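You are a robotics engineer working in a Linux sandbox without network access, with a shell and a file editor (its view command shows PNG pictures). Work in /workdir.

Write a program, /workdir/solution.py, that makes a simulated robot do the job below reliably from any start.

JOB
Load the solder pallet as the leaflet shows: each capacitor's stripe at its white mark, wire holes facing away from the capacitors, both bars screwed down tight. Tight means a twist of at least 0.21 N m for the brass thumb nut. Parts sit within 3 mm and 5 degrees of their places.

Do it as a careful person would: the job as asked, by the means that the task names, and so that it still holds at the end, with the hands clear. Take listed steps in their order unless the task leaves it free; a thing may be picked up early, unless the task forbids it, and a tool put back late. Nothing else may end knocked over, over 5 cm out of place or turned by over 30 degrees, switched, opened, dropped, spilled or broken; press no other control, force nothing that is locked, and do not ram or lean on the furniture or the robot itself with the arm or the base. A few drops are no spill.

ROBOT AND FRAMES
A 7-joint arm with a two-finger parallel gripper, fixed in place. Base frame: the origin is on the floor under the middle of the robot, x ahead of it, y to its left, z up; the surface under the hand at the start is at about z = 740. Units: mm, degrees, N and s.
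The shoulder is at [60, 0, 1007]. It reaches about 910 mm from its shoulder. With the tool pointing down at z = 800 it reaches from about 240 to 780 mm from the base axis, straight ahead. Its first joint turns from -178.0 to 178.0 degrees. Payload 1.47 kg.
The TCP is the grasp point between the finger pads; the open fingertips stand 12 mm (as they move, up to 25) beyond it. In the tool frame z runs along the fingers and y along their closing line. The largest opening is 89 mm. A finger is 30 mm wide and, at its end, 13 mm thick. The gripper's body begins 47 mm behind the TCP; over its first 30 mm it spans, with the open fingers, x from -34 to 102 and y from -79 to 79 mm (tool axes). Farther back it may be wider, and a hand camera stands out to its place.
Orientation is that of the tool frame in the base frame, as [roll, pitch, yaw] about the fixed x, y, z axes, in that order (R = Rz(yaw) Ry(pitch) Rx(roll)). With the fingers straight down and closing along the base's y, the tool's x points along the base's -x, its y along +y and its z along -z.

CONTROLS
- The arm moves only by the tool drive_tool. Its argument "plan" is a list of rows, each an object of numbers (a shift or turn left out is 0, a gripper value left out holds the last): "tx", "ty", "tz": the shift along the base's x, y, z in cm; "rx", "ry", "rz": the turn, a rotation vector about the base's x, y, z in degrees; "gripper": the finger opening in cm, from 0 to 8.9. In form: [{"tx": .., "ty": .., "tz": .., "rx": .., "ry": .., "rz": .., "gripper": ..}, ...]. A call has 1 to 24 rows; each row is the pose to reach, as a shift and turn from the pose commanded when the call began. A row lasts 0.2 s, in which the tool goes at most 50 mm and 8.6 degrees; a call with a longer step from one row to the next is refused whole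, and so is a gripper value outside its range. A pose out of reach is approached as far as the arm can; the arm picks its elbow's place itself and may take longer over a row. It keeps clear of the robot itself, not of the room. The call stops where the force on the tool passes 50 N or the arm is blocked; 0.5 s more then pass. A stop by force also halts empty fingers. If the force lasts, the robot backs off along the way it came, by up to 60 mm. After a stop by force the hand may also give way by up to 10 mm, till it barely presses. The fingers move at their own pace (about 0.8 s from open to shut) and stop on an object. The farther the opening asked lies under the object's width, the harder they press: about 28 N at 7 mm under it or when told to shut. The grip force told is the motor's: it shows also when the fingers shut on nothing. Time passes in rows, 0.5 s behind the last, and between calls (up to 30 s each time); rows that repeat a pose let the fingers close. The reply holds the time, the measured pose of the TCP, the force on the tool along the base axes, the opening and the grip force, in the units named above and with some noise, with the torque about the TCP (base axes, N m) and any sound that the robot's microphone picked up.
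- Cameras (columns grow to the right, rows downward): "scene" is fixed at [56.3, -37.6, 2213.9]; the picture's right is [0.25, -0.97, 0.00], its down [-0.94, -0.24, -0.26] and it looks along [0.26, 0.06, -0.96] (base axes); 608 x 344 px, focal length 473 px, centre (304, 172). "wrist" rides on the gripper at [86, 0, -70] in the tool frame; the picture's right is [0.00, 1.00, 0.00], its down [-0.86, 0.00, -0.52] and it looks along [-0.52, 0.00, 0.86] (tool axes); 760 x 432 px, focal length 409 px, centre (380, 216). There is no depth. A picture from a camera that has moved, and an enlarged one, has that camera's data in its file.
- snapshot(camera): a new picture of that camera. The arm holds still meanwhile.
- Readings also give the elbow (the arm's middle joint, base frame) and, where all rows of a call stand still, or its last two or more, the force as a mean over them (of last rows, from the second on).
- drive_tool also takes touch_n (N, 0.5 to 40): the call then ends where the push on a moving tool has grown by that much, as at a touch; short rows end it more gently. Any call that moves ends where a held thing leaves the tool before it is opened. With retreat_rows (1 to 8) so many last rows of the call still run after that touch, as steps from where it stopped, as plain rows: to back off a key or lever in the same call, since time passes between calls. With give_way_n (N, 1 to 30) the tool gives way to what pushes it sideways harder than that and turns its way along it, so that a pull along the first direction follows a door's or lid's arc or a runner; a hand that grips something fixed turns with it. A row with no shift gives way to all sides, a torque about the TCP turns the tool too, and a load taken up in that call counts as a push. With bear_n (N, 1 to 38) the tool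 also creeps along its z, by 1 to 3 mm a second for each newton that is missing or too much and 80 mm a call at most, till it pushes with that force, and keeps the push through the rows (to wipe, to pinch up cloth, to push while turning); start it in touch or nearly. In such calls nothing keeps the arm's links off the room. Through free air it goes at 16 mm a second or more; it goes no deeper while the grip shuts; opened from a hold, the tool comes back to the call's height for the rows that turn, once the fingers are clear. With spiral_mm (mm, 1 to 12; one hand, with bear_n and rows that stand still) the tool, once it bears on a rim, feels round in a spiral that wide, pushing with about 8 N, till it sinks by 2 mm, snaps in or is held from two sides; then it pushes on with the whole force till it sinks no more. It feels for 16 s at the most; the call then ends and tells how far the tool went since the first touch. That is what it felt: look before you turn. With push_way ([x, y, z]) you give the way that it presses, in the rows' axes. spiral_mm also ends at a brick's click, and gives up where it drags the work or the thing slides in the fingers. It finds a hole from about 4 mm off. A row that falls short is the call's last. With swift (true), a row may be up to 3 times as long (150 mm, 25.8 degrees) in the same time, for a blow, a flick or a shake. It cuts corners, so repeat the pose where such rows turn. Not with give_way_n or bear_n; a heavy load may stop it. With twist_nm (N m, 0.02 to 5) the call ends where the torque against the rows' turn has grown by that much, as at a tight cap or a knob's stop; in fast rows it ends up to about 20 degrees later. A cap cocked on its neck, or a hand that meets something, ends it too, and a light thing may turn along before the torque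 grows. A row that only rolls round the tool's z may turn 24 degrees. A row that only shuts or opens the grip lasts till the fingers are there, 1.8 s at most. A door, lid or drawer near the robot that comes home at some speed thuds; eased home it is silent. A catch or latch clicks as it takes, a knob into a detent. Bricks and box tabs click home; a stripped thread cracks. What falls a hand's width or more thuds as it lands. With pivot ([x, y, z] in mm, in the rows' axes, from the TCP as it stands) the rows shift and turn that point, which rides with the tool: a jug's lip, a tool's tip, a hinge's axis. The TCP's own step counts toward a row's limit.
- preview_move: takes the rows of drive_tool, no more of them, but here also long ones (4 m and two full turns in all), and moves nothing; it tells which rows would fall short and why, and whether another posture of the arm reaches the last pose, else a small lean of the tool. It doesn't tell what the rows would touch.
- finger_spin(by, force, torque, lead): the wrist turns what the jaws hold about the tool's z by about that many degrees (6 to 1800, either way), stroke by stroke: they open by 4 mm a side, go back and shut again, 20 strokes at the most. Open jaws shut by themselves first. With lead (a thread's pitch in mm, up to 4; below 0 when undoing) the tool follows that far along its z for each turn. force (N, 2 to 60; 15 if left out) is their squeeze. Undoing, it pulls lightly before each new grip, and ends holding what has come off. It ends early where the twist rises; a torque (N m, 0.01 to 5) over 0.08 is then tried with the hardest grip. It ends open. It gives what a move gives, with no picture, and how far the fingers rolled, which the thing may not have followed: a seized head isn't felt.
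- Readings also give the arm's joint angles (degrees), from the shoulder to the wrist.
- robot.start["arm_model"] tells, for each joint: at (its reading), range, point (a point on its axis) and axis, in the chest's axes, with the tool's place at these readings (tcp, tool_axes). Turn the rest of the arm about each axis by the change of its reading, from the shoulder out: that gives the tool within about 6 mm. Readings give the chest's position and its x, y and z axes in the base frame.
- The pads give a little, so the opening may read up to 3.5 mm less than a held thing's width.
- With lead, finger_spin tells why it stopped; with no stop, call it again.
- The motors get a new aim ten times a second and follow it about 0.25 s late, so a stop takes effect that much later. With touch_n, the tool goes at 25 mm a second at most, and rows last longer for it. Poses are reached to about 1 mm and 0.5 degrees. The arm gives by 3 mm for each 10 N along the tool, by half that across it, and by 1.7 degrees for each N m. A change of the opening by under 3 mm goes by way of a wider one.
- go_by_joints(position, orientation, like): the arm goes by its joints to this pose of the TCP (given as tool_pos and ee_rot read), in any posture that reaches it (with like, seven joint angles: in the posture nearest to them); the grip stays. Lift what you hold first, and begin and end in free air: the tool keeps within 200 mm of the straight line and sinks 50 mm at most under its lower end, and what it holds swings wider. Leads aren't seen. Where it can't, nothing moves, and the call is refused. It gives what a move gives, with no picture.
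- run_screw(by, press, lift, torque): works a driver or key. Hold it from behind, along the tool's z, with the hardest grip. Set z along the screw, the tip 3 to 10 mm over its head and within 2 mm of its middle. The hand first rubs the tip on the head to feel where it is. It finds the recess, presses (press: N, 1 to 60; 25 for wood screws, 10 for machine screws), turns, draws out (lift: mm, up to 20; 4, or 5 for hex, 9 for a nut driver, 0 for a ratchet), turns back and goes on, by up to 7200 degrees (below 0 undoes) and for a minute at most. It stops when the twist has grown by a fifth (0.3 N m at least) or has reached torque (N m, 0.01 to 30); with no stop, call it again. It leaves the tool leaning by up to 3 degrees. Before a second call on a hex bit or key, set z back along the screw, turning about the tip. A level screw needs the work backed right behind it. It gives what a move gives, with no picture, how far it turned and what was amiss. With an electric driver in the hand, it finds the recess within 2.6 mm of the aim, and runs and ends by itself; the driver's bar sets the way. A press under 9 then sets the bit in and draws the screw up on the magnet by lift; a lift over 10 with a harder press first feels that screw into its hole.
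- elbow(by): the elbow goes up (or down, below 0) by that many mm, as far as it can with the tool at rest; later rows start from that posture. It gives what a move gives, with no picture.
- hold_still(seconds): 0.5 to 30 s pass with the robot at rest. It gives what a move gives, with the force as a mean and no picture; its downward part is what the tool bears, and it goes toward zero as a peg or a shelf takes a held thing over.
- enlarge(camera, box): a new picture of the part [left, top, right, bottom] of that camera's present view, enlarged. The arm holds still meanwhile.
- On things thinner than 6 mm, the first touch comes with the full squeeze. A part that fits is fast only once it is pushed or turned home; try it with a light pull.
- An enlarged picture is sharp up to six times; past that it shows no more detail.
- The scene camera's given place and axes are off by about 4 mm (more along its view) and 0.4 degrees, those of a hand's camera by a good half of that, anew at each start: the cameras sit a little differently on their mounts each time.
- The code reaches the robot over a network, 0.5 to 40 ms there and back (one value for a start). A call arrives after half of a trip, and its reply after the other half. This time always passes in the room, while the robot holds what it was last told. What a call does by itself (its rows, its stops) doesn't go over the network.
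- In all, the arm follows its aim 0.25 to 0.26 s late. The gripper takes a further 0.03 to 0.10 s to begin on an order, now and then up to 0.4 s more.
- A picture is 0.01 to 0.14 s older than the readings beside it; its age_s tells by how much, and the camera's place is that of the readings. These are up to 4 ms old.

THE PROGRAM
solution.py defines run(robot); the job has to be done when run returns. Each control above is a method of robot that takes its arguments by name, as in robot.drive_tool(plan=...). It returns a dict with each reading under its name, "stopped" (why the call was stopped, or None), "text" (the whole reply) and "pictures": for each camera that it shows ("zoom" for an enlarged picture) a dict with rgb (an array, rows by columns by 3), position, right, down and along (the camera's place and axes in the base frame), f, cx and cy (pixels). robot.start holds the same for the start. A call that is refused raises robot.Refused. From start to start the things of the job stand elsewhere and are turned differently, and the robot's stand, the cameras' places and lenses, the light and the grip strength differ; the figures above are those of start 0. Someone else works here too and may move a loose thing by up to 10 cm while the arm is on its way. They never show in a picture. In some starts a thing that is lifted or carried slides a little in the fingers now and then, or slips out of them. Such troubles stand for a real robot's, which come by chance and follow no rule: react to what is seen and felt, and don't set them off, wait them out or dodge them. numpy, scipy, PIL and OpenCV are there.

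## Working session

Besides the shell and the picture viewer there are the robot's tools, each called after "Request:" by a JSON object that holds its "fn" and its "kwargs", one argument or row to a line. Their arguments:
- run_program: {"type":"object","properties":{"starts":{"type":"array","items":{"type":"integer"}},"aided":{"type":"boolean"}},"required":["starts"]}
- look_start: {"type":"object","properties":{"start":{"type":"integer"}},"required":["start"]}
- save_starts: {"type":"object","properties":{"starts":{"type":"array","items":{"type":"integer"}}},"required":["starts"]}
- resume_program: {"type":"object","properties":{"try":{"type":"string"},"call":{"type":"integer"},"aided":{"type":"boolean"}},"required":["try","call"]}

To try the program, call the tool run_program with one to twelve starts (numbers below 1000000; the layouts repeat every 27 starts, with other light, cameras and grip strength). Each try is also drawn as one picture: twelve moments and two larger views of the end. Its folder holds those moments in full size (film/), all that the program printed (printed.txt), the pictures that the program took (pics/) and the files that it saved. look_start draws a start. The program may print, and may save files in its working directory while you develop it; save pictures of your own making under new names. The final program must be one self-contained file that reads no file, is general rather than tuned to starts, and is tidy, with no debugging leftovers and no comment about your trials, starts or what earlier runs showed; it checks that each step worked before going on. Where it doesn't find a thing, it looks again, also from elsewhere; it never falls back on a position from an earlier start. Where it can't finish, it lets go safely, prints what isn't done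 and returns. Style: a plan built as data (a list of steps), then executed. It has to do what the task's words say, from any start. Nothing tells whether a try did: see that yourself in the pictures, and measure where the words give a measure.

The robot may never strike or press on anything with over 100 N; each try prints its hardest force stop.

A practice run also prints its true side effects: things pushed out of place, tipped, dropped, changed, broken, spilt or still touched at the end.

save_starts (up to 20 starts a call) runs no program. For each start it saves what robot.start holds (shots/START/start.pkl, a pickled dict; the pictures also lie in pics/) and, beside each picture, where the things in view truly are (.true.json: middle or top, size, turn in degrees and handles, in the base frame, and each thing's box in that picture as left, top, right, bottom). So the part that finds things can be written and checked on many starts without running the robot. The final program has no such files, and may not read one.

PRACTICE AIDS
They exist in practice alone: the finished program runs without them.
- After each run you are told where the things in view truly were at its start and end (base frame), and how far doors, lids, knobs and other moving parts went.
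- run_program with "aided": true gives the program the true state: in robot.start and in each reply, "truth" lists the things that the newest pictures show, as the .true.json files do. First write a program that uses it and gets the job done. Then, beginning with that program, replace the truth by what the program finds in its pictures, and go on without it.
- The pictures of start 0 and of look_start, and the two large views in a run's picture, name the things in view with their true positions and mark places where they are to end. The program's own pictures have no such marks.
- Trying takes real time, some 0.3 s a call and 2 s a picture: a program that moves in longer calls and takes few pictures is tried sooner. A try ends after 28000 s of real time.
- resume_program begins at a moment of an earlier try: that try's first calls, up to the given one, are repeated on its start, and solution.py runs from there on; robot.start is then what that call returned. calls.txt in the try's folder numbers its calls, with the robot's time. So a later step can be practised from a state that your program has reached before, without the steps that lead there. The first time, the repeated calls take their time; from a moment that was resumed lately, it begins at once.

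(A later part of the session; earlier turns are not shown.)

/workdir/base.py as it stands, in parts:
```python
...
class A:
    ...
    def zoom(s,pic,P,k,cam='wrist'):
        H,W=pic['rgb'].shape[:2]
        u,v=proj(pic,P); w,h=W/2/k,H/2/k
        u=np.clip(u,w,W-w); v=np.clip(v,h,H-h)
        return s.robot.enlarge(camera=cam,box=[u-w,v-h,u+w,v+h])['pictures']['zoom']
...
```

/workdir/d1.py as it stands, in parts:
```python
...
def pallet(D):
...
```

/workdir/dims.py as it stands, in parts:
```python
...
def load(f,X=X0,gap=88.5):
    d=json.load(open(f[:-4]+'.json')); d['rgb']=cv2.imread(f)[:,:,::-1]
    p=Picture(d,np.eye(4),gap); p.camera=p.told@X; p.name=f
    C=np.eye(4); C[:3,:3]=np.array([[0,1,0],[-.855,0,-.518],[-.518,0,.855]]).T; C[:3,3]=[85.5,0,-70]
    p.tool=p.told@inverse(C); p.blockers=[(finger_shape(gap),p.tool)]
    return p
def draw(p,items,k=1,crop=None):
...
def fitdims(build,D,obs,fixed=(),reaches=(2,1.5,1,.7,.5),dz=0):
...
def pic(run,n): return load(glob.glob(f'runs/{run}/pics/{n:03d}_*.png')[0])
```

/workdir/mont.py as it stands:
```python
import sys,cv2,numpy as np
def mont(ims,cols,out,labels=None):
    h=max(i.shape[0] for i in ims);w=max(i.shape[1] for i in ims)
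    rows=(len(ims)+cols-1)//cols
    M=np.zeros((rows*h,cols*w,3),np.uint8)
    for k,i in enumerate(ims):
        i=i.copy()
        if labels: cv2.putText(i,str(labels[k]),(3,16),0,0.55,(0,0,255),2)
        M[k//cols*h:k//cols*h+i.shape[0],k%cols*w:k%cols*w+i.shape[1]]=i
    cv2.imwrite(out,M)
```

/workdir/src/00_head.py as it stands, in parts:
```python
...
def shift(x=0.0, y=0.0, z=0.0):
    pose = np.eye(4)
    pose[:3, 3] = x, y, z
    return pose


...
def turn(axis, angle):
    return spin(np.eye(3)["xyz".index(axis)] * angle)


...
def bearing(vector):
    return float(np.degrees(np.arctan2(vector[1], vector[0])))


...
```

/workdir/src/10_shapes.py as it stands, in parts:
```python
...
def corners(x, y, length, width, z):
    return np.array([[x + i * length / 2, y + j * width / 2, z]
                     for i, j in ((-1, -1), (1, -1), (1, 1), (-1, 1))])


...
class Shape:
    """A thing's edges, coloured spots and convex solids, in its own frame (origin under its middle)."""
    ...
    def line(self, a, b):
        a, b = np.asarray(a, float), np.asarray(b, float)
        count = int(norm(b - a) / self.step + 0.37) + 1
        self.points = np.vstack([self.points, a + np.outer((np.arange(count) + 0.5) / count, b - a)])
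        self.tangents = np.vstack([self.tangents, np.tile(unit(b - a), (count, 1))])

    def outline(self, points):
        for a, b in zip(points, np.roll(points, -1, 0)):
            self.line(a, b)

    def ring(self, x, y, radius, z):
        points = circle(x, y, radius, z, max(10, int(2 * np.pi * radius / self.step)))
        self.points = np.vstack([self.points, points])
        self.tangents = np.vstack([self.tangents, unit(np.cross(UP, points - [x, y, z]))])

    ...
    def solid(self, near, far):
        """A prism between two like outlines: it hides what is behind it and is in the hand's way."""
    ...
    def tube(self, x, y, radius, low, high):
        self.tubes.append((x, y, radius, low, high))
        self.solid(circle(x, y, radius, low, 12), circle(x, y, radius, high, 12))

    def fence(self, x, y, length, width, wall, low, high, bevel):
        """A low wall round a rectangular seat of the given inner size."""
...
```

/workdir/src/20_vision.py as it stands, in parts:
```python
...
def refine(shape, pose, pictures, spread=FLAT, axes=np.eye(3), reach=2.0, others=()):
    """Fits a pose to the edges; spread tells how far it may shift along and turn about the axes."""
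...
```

View /workdir/view/a.png

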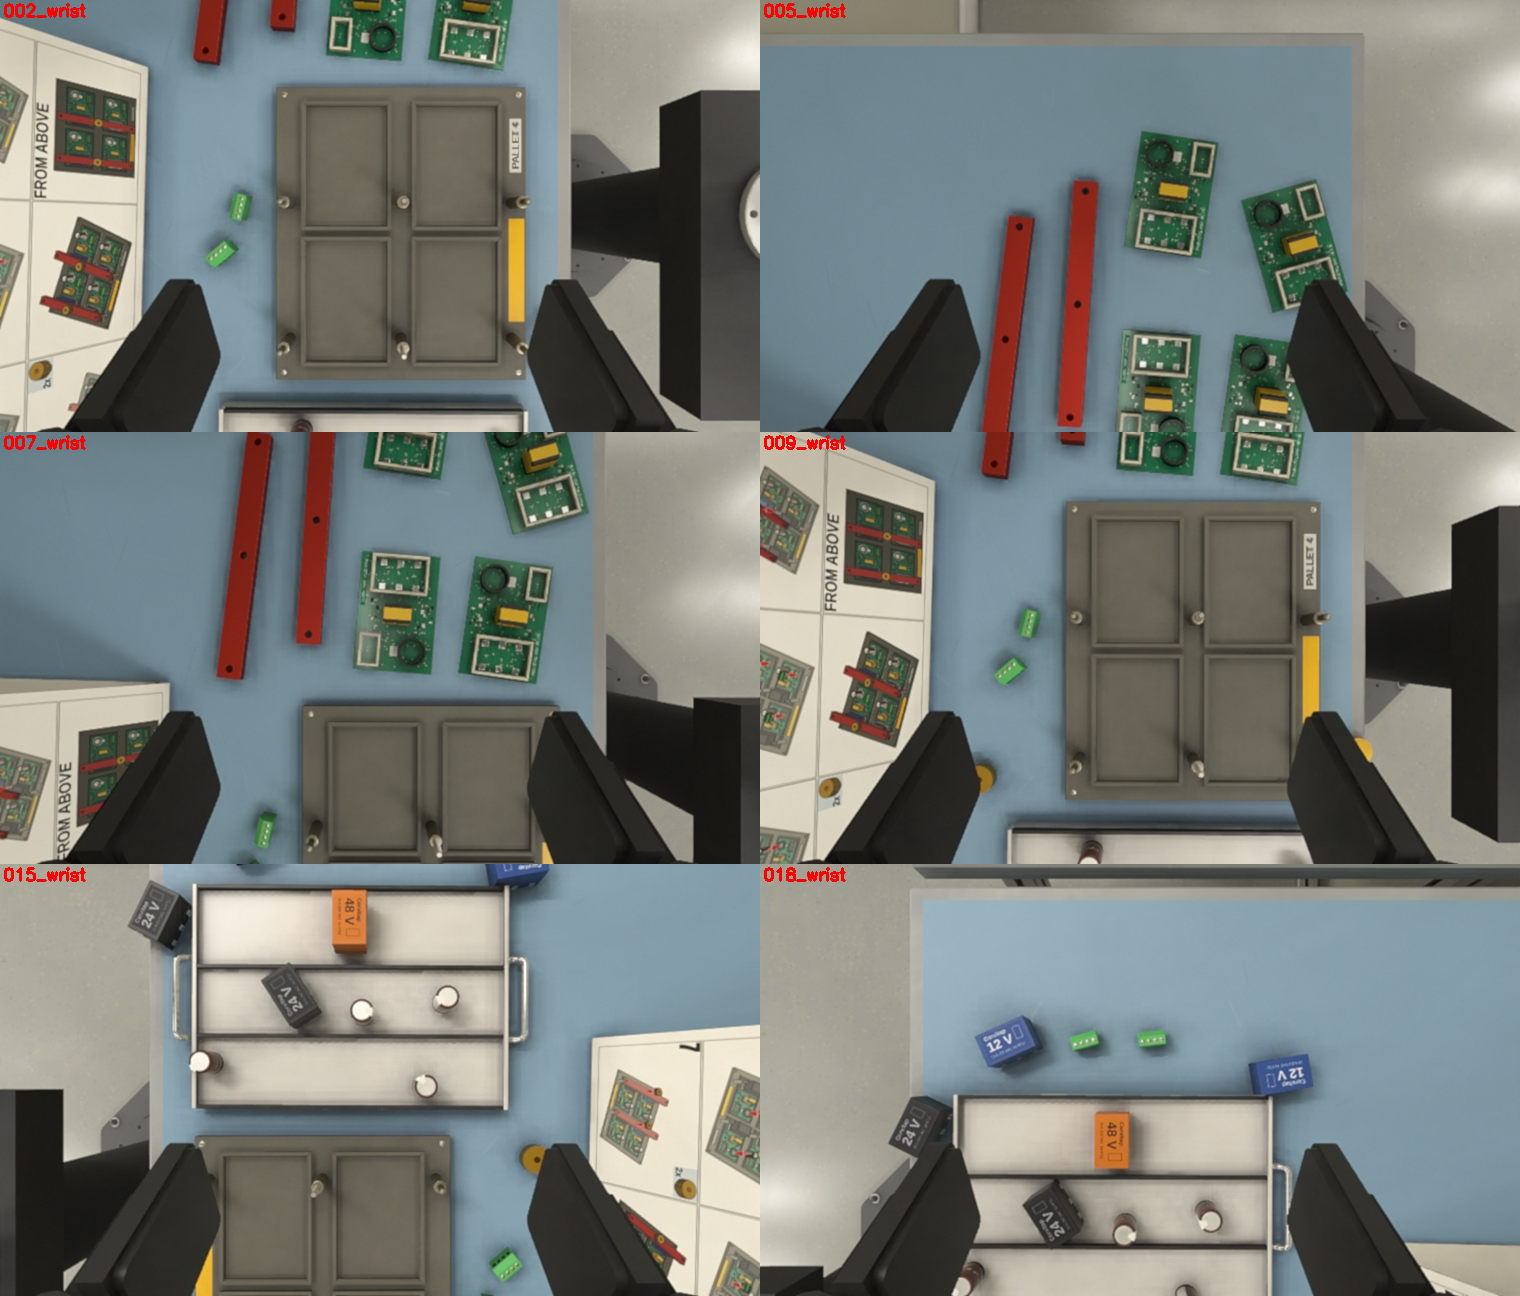

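View /workdir/view/b.png

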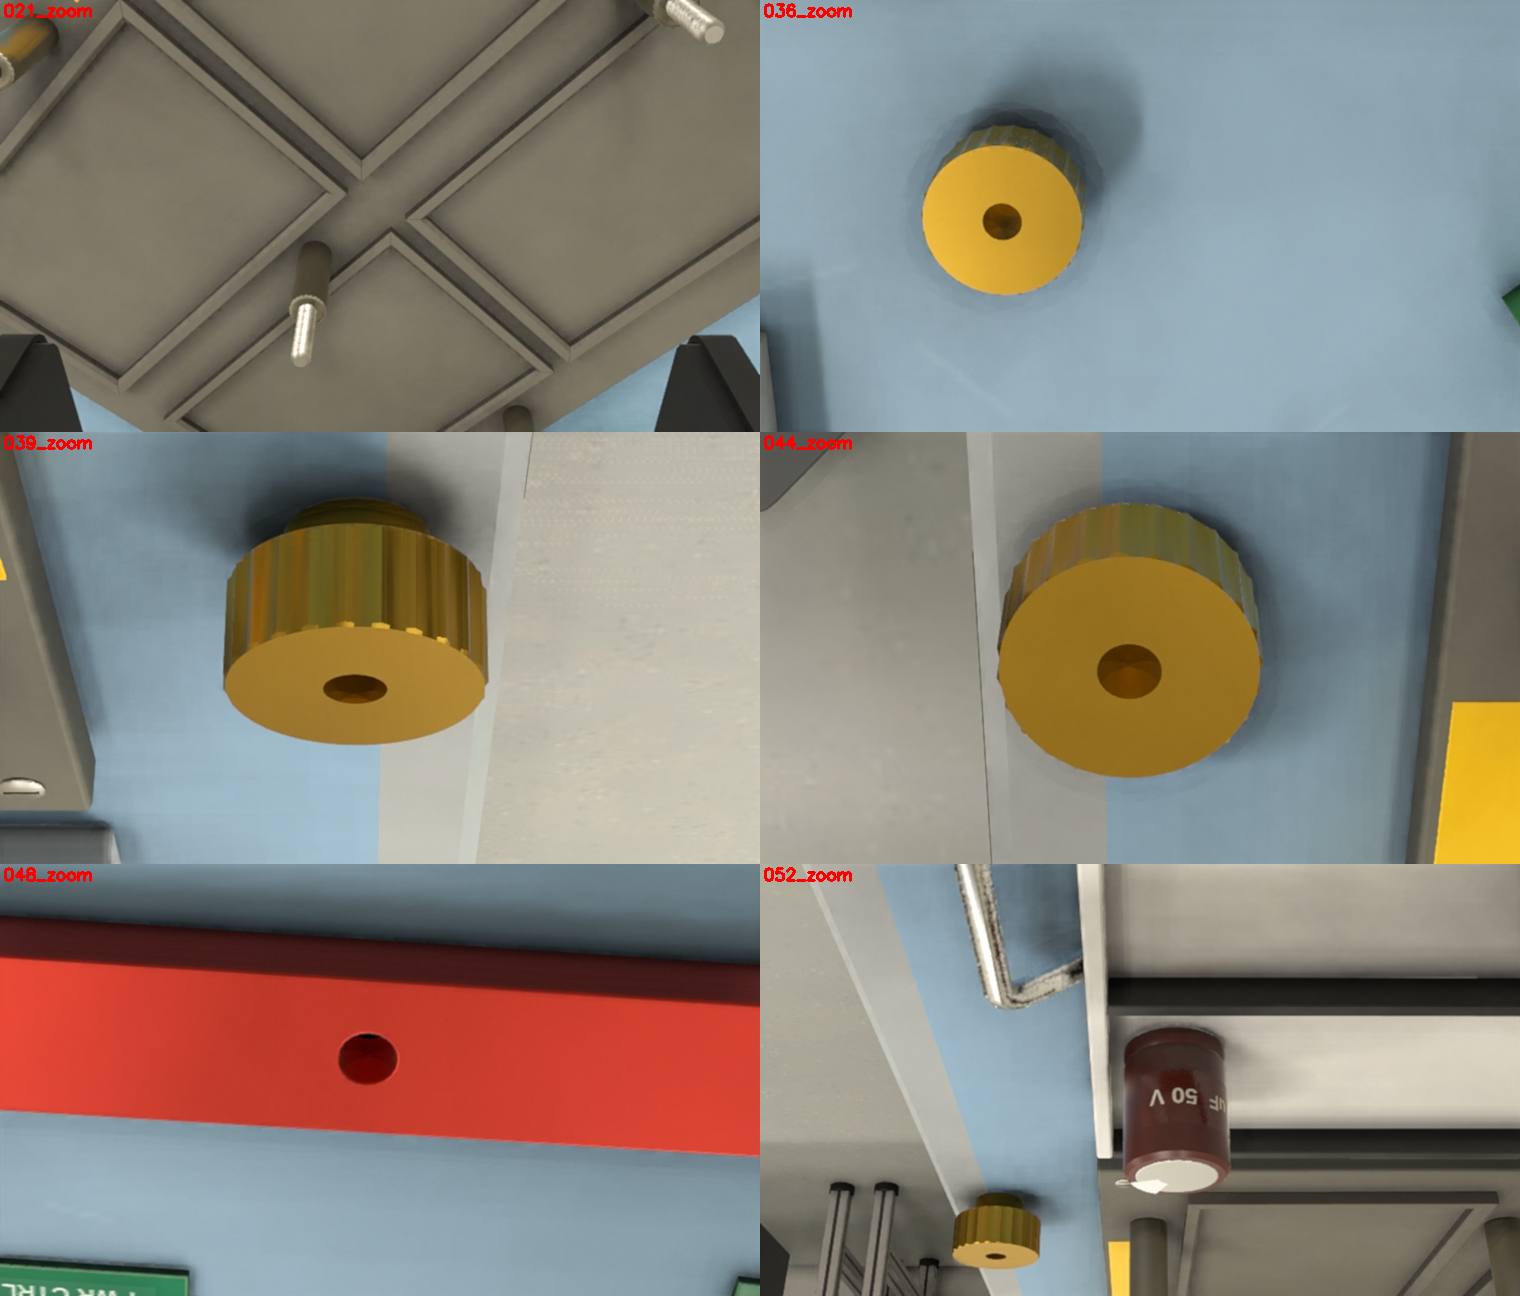

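```bash
cd /workdir && python -c "
import cv2
from mont import mont
ns=['012_zoom','015_zoom','027_zoom','030_zoom','036_zoom','039_zoom','043_zoom','044_zoom']
mont([cv2.imread(f'runs/006_start0/pics/{n}.png') for n in ns],2,'view/a.png',ns)
"
```

```text
(no output)
```

View /workdir/view/a.png

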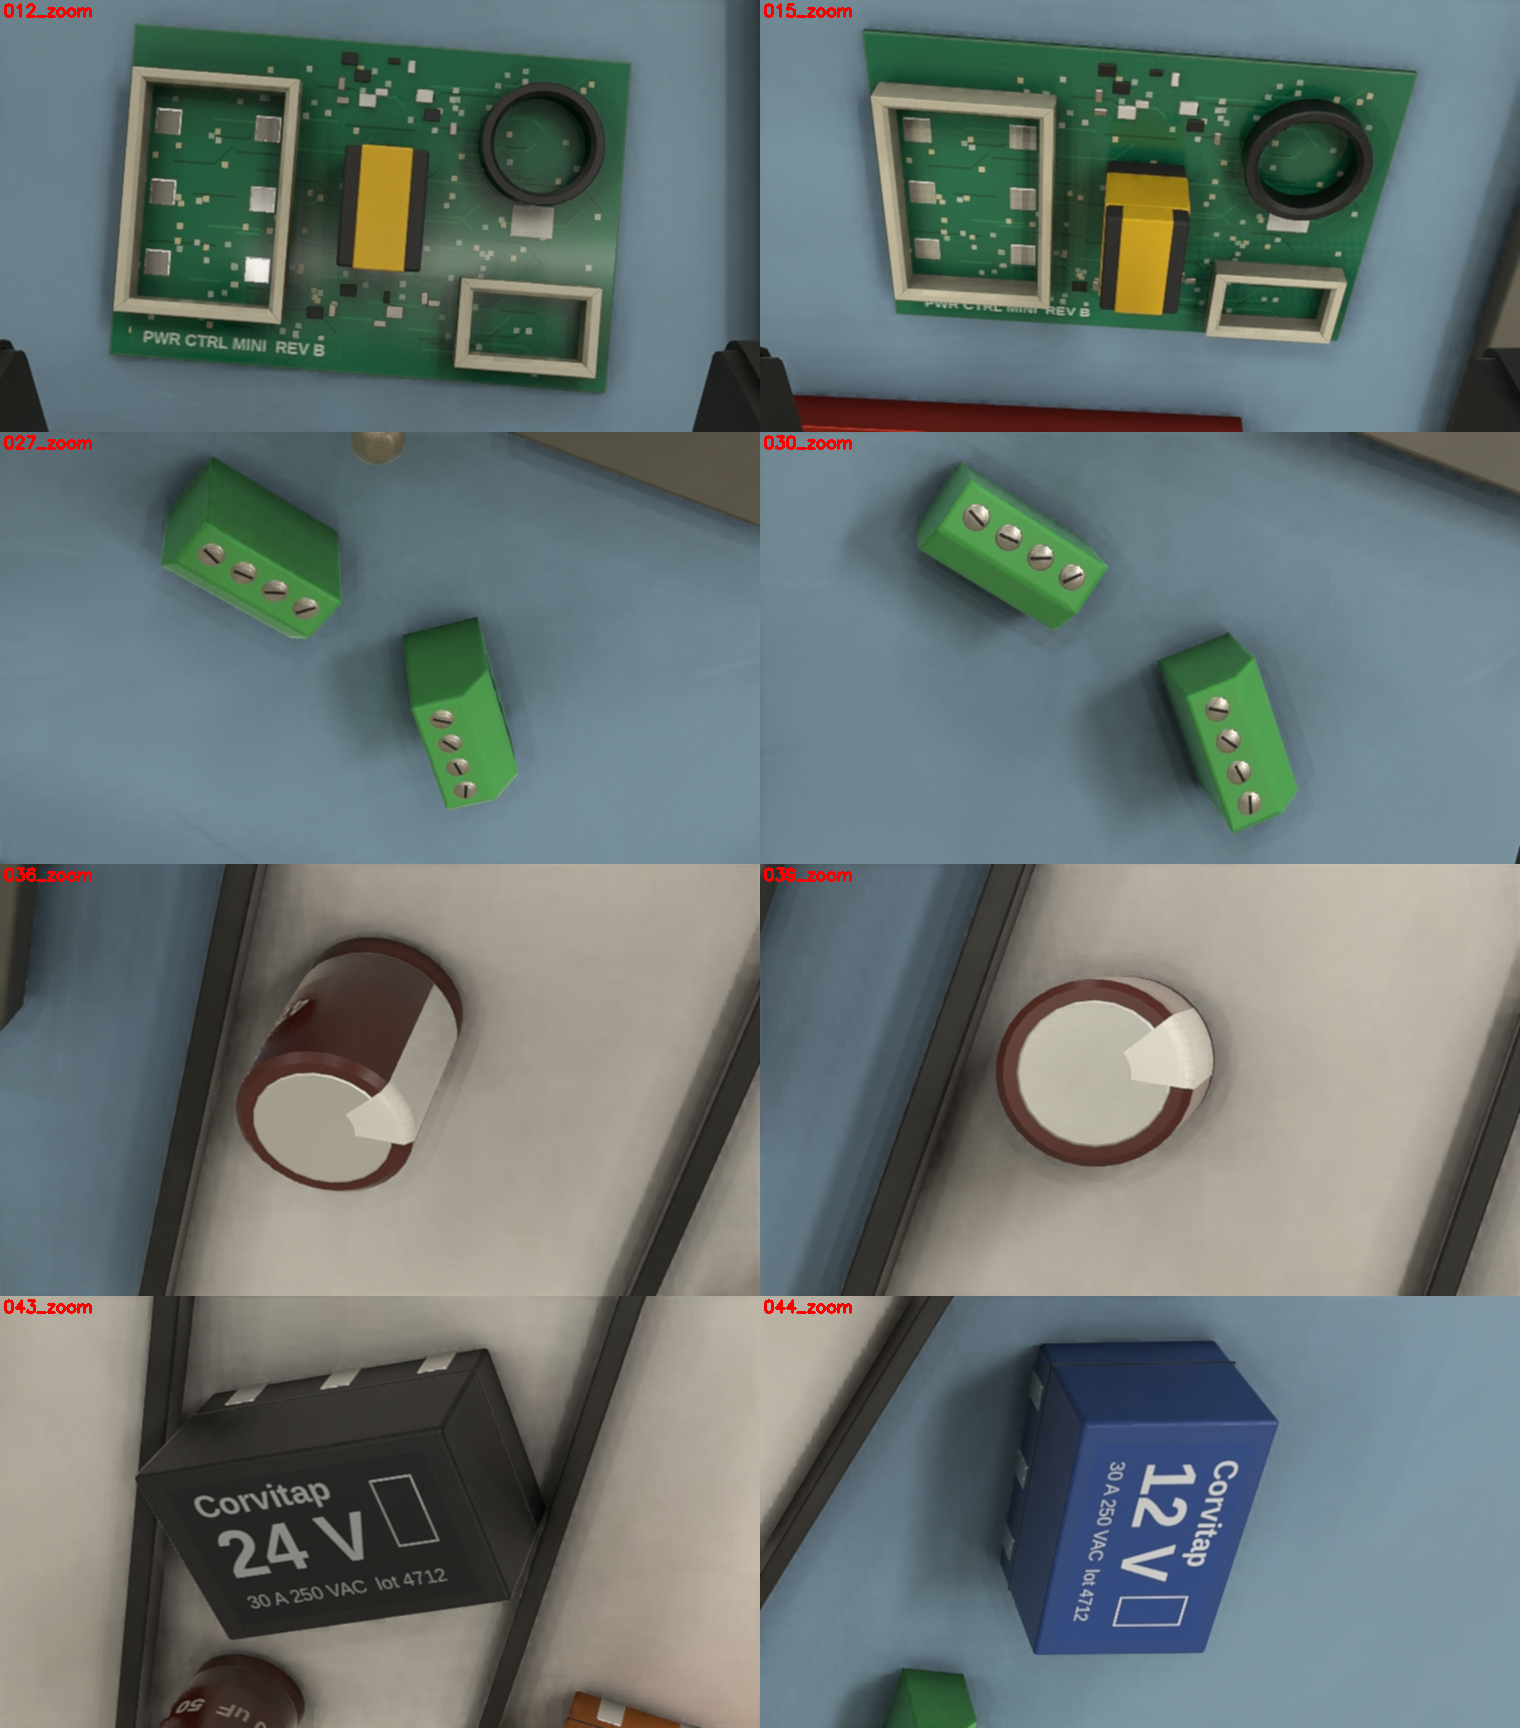

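```bash
cd /workdir && cat > d2.py <<'E'
from dims import *
def board(D):
    s=Shape(2)
    t=D['t']
    s.box(0,0,120,80,0,t)
    s.fence(D['rx'],D['ry'],D['rl'],D['rw'],D['wall'],t,t+D['h'],D['bev'])
    s.fence(D['tx'],D['ty'],D['tl'],D['tw'],D['wall2'],t,t+D['h2'],D['bev2'])
    s.tube(D['cx'],D['cy'],D['R'],t,t+D['h3']); s.planes=s.planes[:-1]
    s.ring(D['cx'],D['cy'],D['R'],t+D['h3']); s.ring(D['cx'],D['cy'],D['r'],t+D['h3']-1)
    s.box(D['x'],D['y'],D['l'],D['w'],t,D['top'])
    for k in (-1,1): s.line([D['x']+k*D['yl'],-12,D['top']],[D['x']+k*D['yl'],12,D['top']])
    s.outline(corners(D['mx'],D['my'],D['ml'],D['mw'],t))
    return s
D=dict(t=1.6,rx=-38,ry=0,rl=33,rw=51,wall=3,h=5,bev=1,tx=38,ty=-26,tl=27,tw=15,wall2=3,h2=5,bev2=1,cx=38,cy=18,R=14.5,r=11.5,h3=5,x=2,y=0,l=18,w=26,top=26,yl=5.5,mx=38.5,my=-1,ml=10,mw=7)
ps=[pic('006_start0',n) for n in (12,15,18,11,14,17)]
T=shift(511,-223,740)@turn('z',86)
T=refine(board(D),T,ps,reach=3); print(T[:3,3],bearing(T[:3,0]))
obs=[[p,T] for p in ps]
D=fitdims(board,D,obs,fixed=('t',))
mont([draw(p,[(board(D),T)],1.5,10) for p,T in obs[:3]],2,'view/a.png')
E
python d2.py
```

```text
[ 511.76133017 -223.104342    739.99999985] 85.67691167708158
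{'t': 1.6, 'rx': -38.17, 'ry': 0.01, 'rl': 32.65, 'rw': 50.69, 'wall': 3.28, 'h': 6.84, 'bev': 0.94, 'tx': 38.97, 'ty': -25.0, 'tl': 26.6, 'tw': 14.55, 'wall2': 3.3, 'h2': 5.92, 'bev2': 0.95, 'cx': 38.98, 'cy': 18.14, 'R': 14.43, 'r': 11.34, 'h3': 6.55, 'x': 2.94, 'y': 0.12, 'l': 17.68, 'w': 26.37, 'top': 25.58, 'yl': 5.57, 'mx': 38.99, 'my': -0.2, 'ml': 10.29, 'mw': 8.03}
[([511.8, -223.6, 739.8], 85.46), ([512.0, -223.3, 739.7], 85.51), ([511.8, -223.8, 739.6], 85.45), ([511.9, -223.4, 739.7], 85.46), ([512.3, -223.1, 739.8], 85.57), ([511.9, -223.6, 739.6], 85.51)]
```

View /workdir/view/a.png

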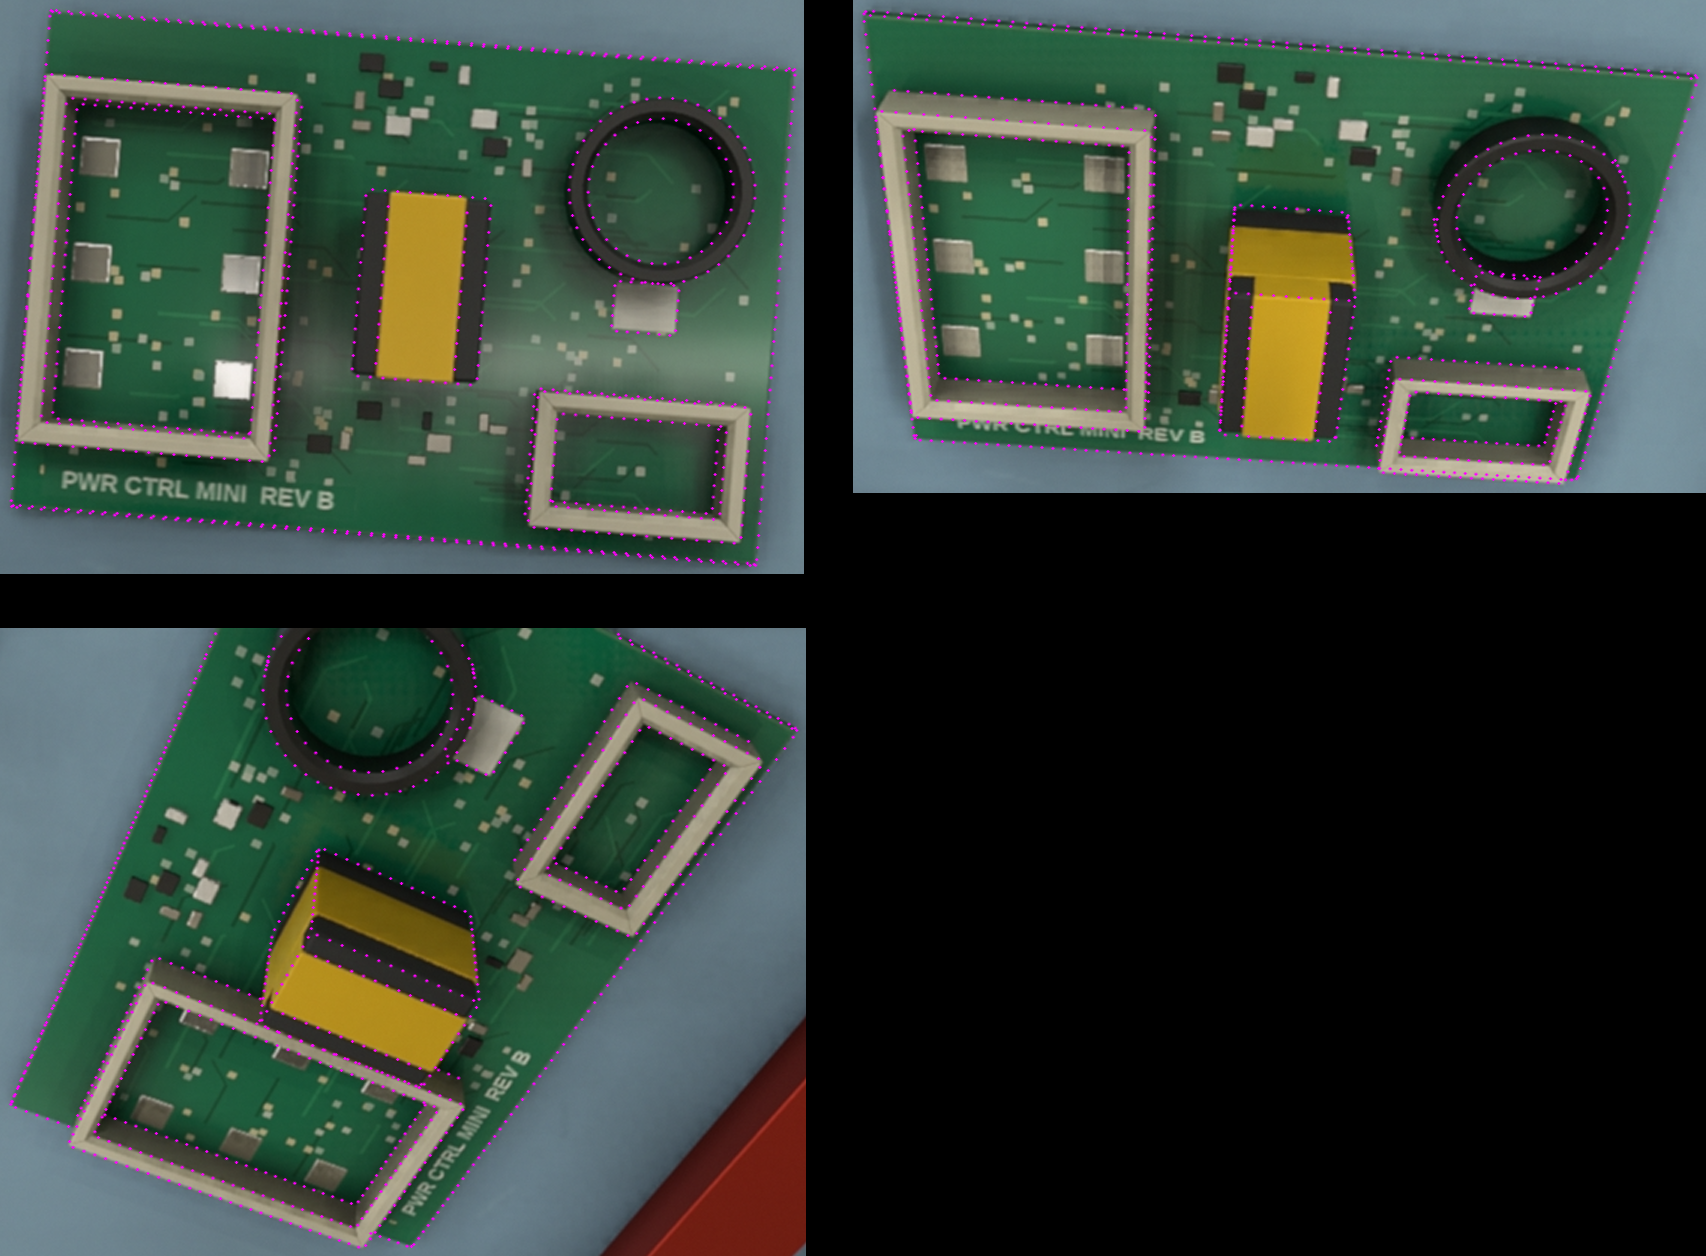

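```bash
cd /workdir && cat > d3.py <<'E'
from dims import *
def terminal(D):
    s=Shape(1.5)
    prof=np.array([[-7,0],[7,0],[7,20],[D['cy'],20],[-7,D['cz']]])
    a,b=(np.column_stack([np.full(5,x),prof]) for x in (-13,13))
    s.solid(a,b); s.outline(a); s.outline(b)
    for p,q in zip(a,b): s.line(p,q)
    for k in (-1.5,-.5,.5,1.5): s.ring(k*D['p'],D['sy'],D['sr'],20.2)
    return s
def relay(D):
    s=Shape(2)
    s.box(0,0,D['l'],D['w'],0,D['h'])
    s.outline(corners(D['x'],D['y'],D['a'],D['b'],30))
    return s
def cap(D):
    s=Shape(1.5)
    s.tube(0,0,D['R'],0,D['h']); s.ring(0,0,D['R'],D['h']); s.ring(0,0,D['R0'],0.3); s.ring(0,0,D['r'],30)
    for k in (-1,1):
        d=np.array([np.cos(np.radians(D['a']*k+D['o'])),np.sin(np.radians(D['a']*k+D['o'])),0])
        s.line(d*11+[0,0,5],d*11+[0,0,28]); s.line(d*4+[0,0,30],d*10+[0,0,30])
    return s
def nut(D):
    s=Shape(1.5)
    s.tube(0,0,D['R'],D['h0'],D['h']); s.ring(0,0,D['R'],D['h']); s.ring(0,0,D['R'],D['h0']); s.ring(0,0,D['r'],D['h'])
    s.tube(0,0,D['Rh'],0,D['h0']); s.ring(0,0,D['Rh'],0)
    return s
def bar(D):
    s=Shape(2); s.box(0,0,D['w'],246,0,D['h']); s.ring(0,0,D['r'],D['h'])
    for k in (-1,1): s.ring(0,k*D['y'],D['re'],D['h'])
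    return s
ims=[]
def go(build,D,ps,T,fixed=(),**k):
    T=refine(build(D),T,ps,reach=3); T=refine(build(D),T,ps,reach=2); print(build.__name__,T[:3,3],bearing(T[:3,0]))
    obs=[[p,T] for p in ps]; D=fitdims(build,D,obs,fixed=fixed,**k)
    for p,T in obs[:2]: ims.append(cv2.resize(pad(draw(p,[(build(D),T)],1.5,10)),(400,400)))
def pad(im):
    n=max(im.shape[:2]); o=np.zeros((n,n,3),np.uint8); o[:im.shape[0],:im.shape[1]]=im; return o
P=lambda *ns:[pic('006_start0',n) for n in ns]
Q=lambda *ns:[pic('009_start0',n) for n in ns]
go(terminal,dict(cy=-3,cz=16,p=5.6,sy=2,sr=2.1),P(27,30),shift(642,-7,740)@turn('z',77))
go(terminal,dict(cy=-3,cz=16,p=5.6,sy=2,sr=2.1),P(27,30),shift(660,41,740)@turn('z',-140))
go(relay,dict(l=32,w=50,h=30,x=0,y=15,a=14,b=8),P(43,42),shift(451,306,752)@turn('z',33))
go(relay,dict(l=32,w=50,h=30,x=0,y=15,a=14,b=8),P(44,42),shift(405,469,740)@turn('z',-66))
go(cap,dict(R=11,R0=11,h=29,r=8.5,a=22,o=0),P(36,39),shift(577,220,752)@turn('z',-147))
go(nut,dict(R=14,h0=6,h=18,r=3.3,Rh=7),Q(39,44,52),shift(315,119,740))
go(bar,dict(w=24,h=12,r=4,re=4,y=113.5),Q(48,49,47),shift(591,-314,740)@turn('z',86))
mont(ims,4,'view/a.png')
E
python d3.py
```

```text
terminal [642.5475316   -7.77273842 739.99999994] 76.30228401652052
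{'cy': -2.21, 'cz': 15.01, 'p': 5.99, 'sy': 2.65, 'sr': 2.08}
[([642.7, -7.7, 739.9], 76.73), ([642.6, -7.8, 740.0], 76.57)]
terminal [660.62888414  40.18431535 739.99999989] -139.96238704344088
{'cy': -1.54, 'cz': 14.73, 'p': 6.4, 'sy': 1.86, 'sr': 1.21}
[([660.7, 40.3, 740.0], -140.06), ([660.6, 40.2, 740.0], -139.8)]
relay [451.23521497 305.30623248 751.99999992] 33.180810662971176
{'l': 31.77, 'w': 49.38, 'h': 29.05, 'x': -0.32, 'y': 14.56, 'a': 15.62, 'b': 7.45}
[([451.6, 305.2, 752.0], 33.08), ([451.1, 305.5, 752.0], 33.01)]
relay [405.30034665 468.51808538 739.9999999 ] -65.22782587530546
{'l': 31.34, 'w': 49.27, 'h': 29.45, 'x': -0.39, 'y': 14.44, 'a': 15.92, 'b': 7.8}
[([405.5, 468.3, 740.1], -65.59), ([405.2, 469.1, 739.9], -65.74)]
cap [578.32847134 219.23679258 751.9999998 ] -140.5366939474834
{'R': 10.91, 'R0': 10.8, 'h': 28.52, 'r': 8.44, 'a': 22.03, 'o': 0.09}
[([578.0, 219.2, 752.0], -140.48), ([578.4, 219.4, 752.0], -140.55)]
nut [315.7295446  117.79583861 740.00000045] 2.6527316966498353e-09
{'R': 13.65, 'h0': 6.73, 'h': 18.56, 'r': 3.27, 'Rh': 7.69}
[([315.8, 117.8, 740.0], 0.0), ([315.7, 118.3, 740.0], 0.0), ([315.9, 118.5, 740.0], 0.0)]
bar [ 592.32192224 -314.27067795  740.        ] 86.49431569356652
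{'w': 23.74, 'h': 12.1, 'r': 3.52, 're': 4.01, 'y': 113.5}
[([592.1, -314.0, 740.0], 86.42), ([592.3, -314.3, 740.0], 86.49), ([592.4, -314.2, 740.0], 86.54)]
```

View /workdir/view/a.png

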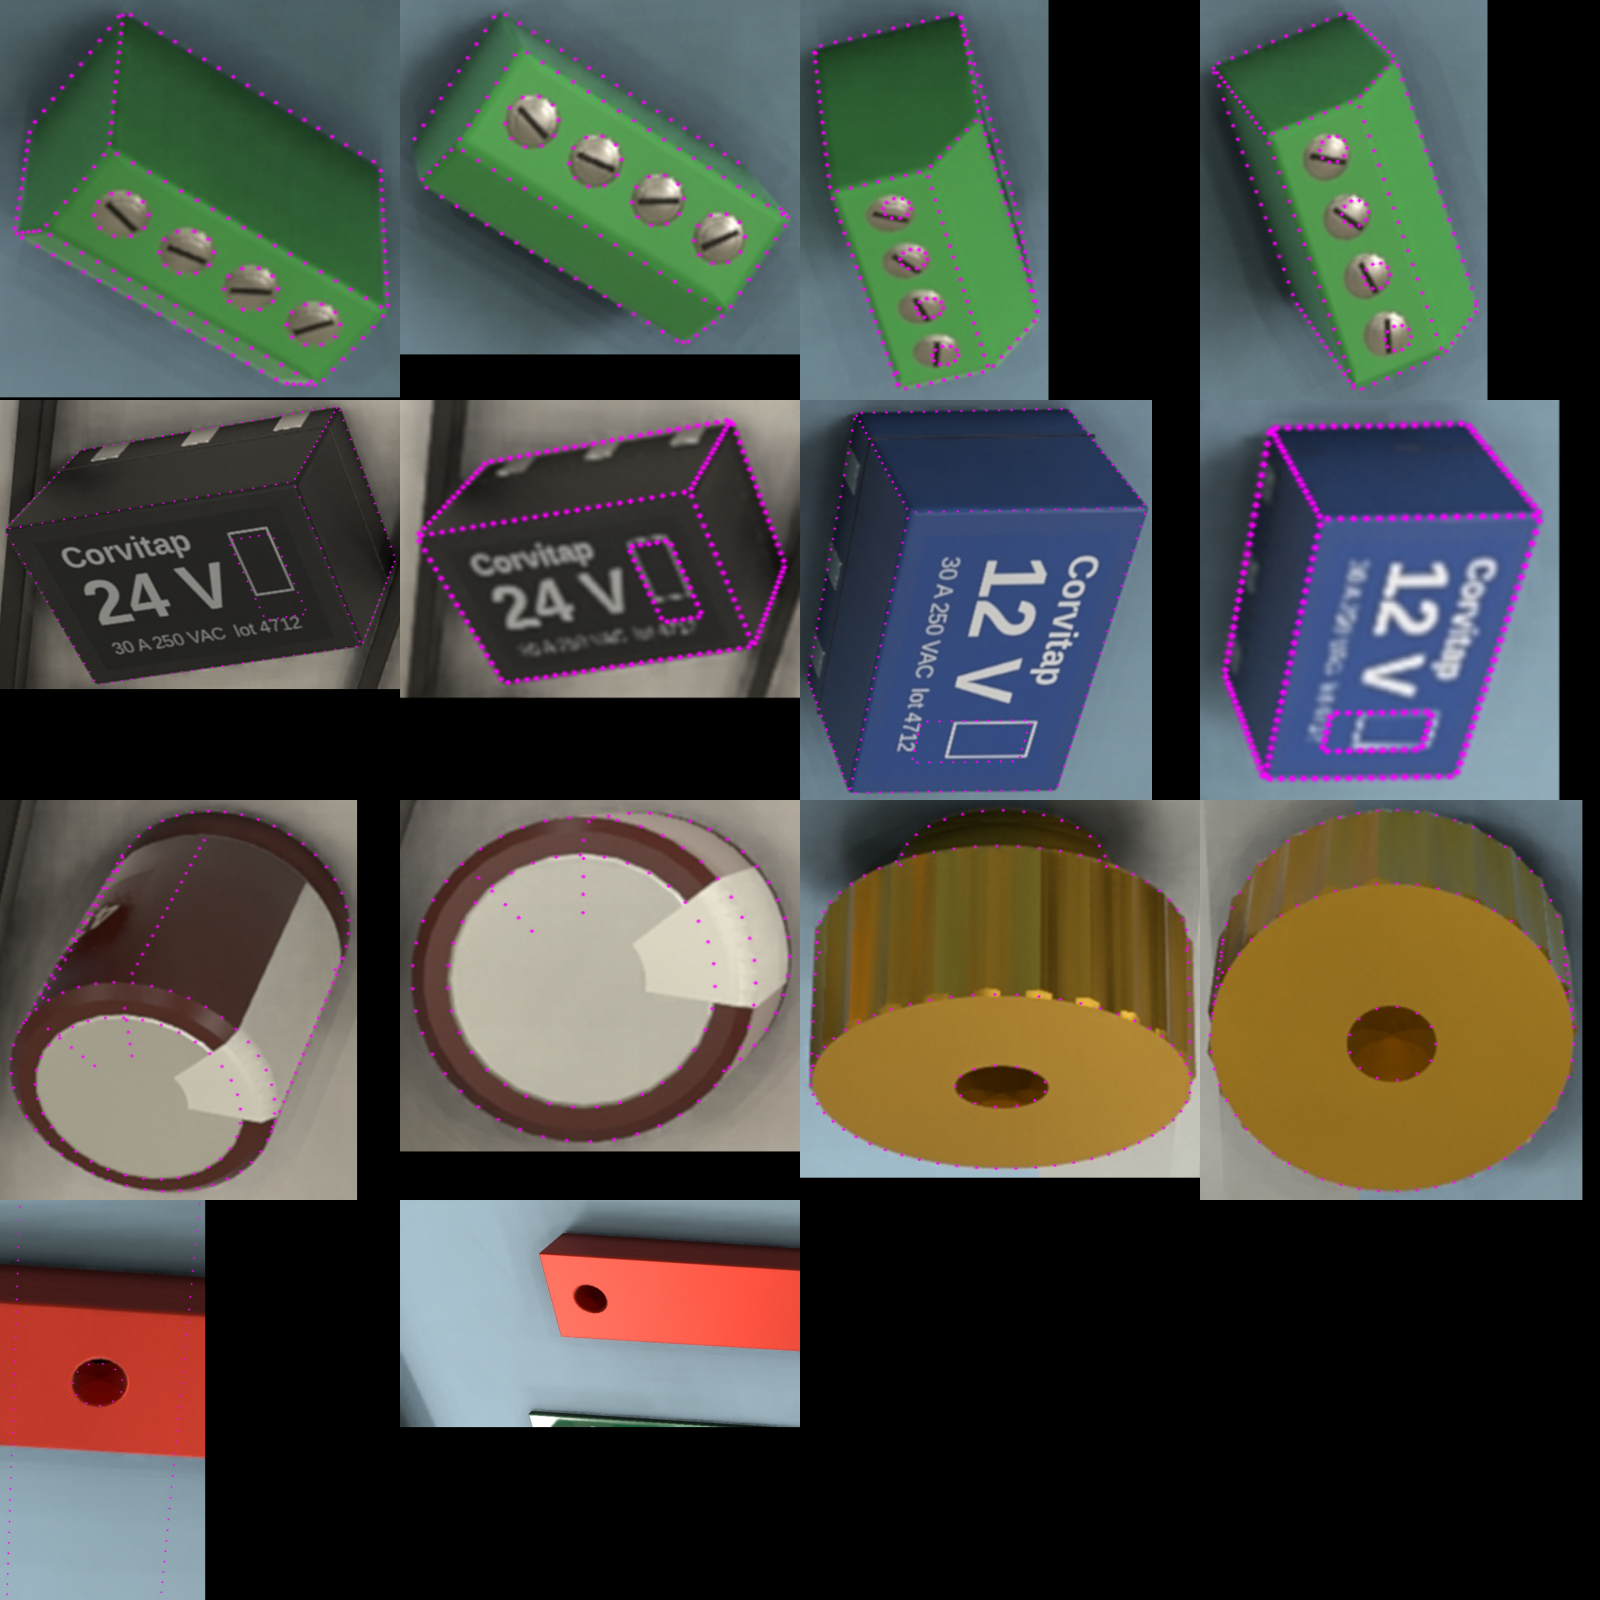

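```bash
cd /workdir && python - <<'E'
s=open('d3.py').read().split("go(terminal")[0]
exec(s)
go(relay,dict(l=31.6,w=49.5,h=29.4,x=2.2,y=14.4,a=12,b=7.6),P(44,42),shift(405,469,740)@turn('z',-66),reaches=(1,.7,.5))
go(cap,dict(R=11,R0=11,h=28.6,r=8.5,a=22,o=-90),P(36,39),shift(577,220,752)@turn('z',-147),fixed=('o',))
go(bar,dict(w=24,h=12,r=4,re=4,y=113.5),Q(48,49,47),shift(591,-314,740)@turn('z',-4))
src=open('d1.py').read().split("D=dict")[0]; exec(src)
D=dict(L=300,W=256,H=8,px=70,py=56,pl=121,pw=81,wall=4.5,ph=4,bev=1,sx=-37.5,sy=-119,sl=106,sw=16,lx=90,ll=56,lw=13,ux=-38,uy=114,pin=56,stud=68,rp=3,rs=3,r=6,r2=5.8,sh=40,rt=2.3,rst=2.4)
T=shift(478.5,19.5,740)@turn('z',-90)
ps=[load(f) for f in sorted(glob.glob('runs/008_start0/pics/*zoom.png'))]+[pic('006_start0',n) for n in (24,26,29)]
T=refine(pallet(D),T,ps,reach=3); print(T[:3,3],bearing(T[:3,0]))
obs=[[p,T] for p in ps]
D=fitdims(pallet,D,obs,fixed=('H',),reaches=(1.5,1,.7,.5))
mont(ims,3,'view/a.png')
mont([draw(p,[(pallet(D),T)]) for p,T in [obs[i] for i in (2,6,7,14)]],2,'view/b.png')
E
```

```text
relay [405.39831635 468.84594127 739.99999996] -65.79414666175556
{'l': 31.34, 'w': 49.29, 'h': 29.41, 'x': 1.41, 'y': 14.4, 'a': 12.38, 'b': 7.76}
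[([405.5, 468.3, 740.1], -65.65), ([405.2, 469.2, 739.9], -65.79)]
cap [578.31656257 219.28406244 751.99999971] -144.61637300354695
{'R': 10.92, 'R0': 10.79, 'h': 28.47, 'r': 8.43, 'a': 23.08, 'o': -90.0}
[([578.0, 219.2, 752.0], -145.61), ([578.5, 219.4, 752.0], -145.06)]
bar [ 592.3369498  -314.61118661  739.99999982] -3.898094877861907
{'w': 23.61, 'h': 11.15, 'r': 3.75, 're': 3.53, 'y': 113.29}
[([592.0, -314.3, 740.0], -3.98), ([592.1, -314.2, 740.0], -3.83), ([592.1, -314.1, 739.9], -3.91)]
[477.81266345  19.42959855 740.0000011 ] -89.99990315051434
{'L': 302.3, 'W': 258.15, 'H': 8.0, 'px': 69.91, 'py': 56.62, 'pl': 123.34, 'pw': 82.08, 'wall': 5.0, 'ph': 3.96, 'bev': 3.93, 'sx': -37.84, 'sy': -119.29, 'sl': 106.63, 'sw': 16.4, 'lx': 91.07, 'll': 55.99, 'lw': 14.64, 'ux': -38.3, 'uy': 114.3, 'pin': 55.49, 'stud': 65.1, 'rp': 2.84, 'rs': 3.0, 'r': 5.9, 'r2': 5.98, 'sh': 40.23, 'rt': 3.0, 'rst': 2.03}
[([478.8, 20.6, 739.8], -89.98), ([478.7, 18.6, 739.8], -90.01), ([477.9, 20.2, 739.4], -89.97), ([477.8, 18.6, 739.6], -89.99), ([477.3, 20.4, 739.7], -90.02), ([476.9, 18.5, 739.9], -89.99), ([478.9, 21.9, 740.6], -90.0), ([477.8, 21.9, 740.6], -90.01)]
```

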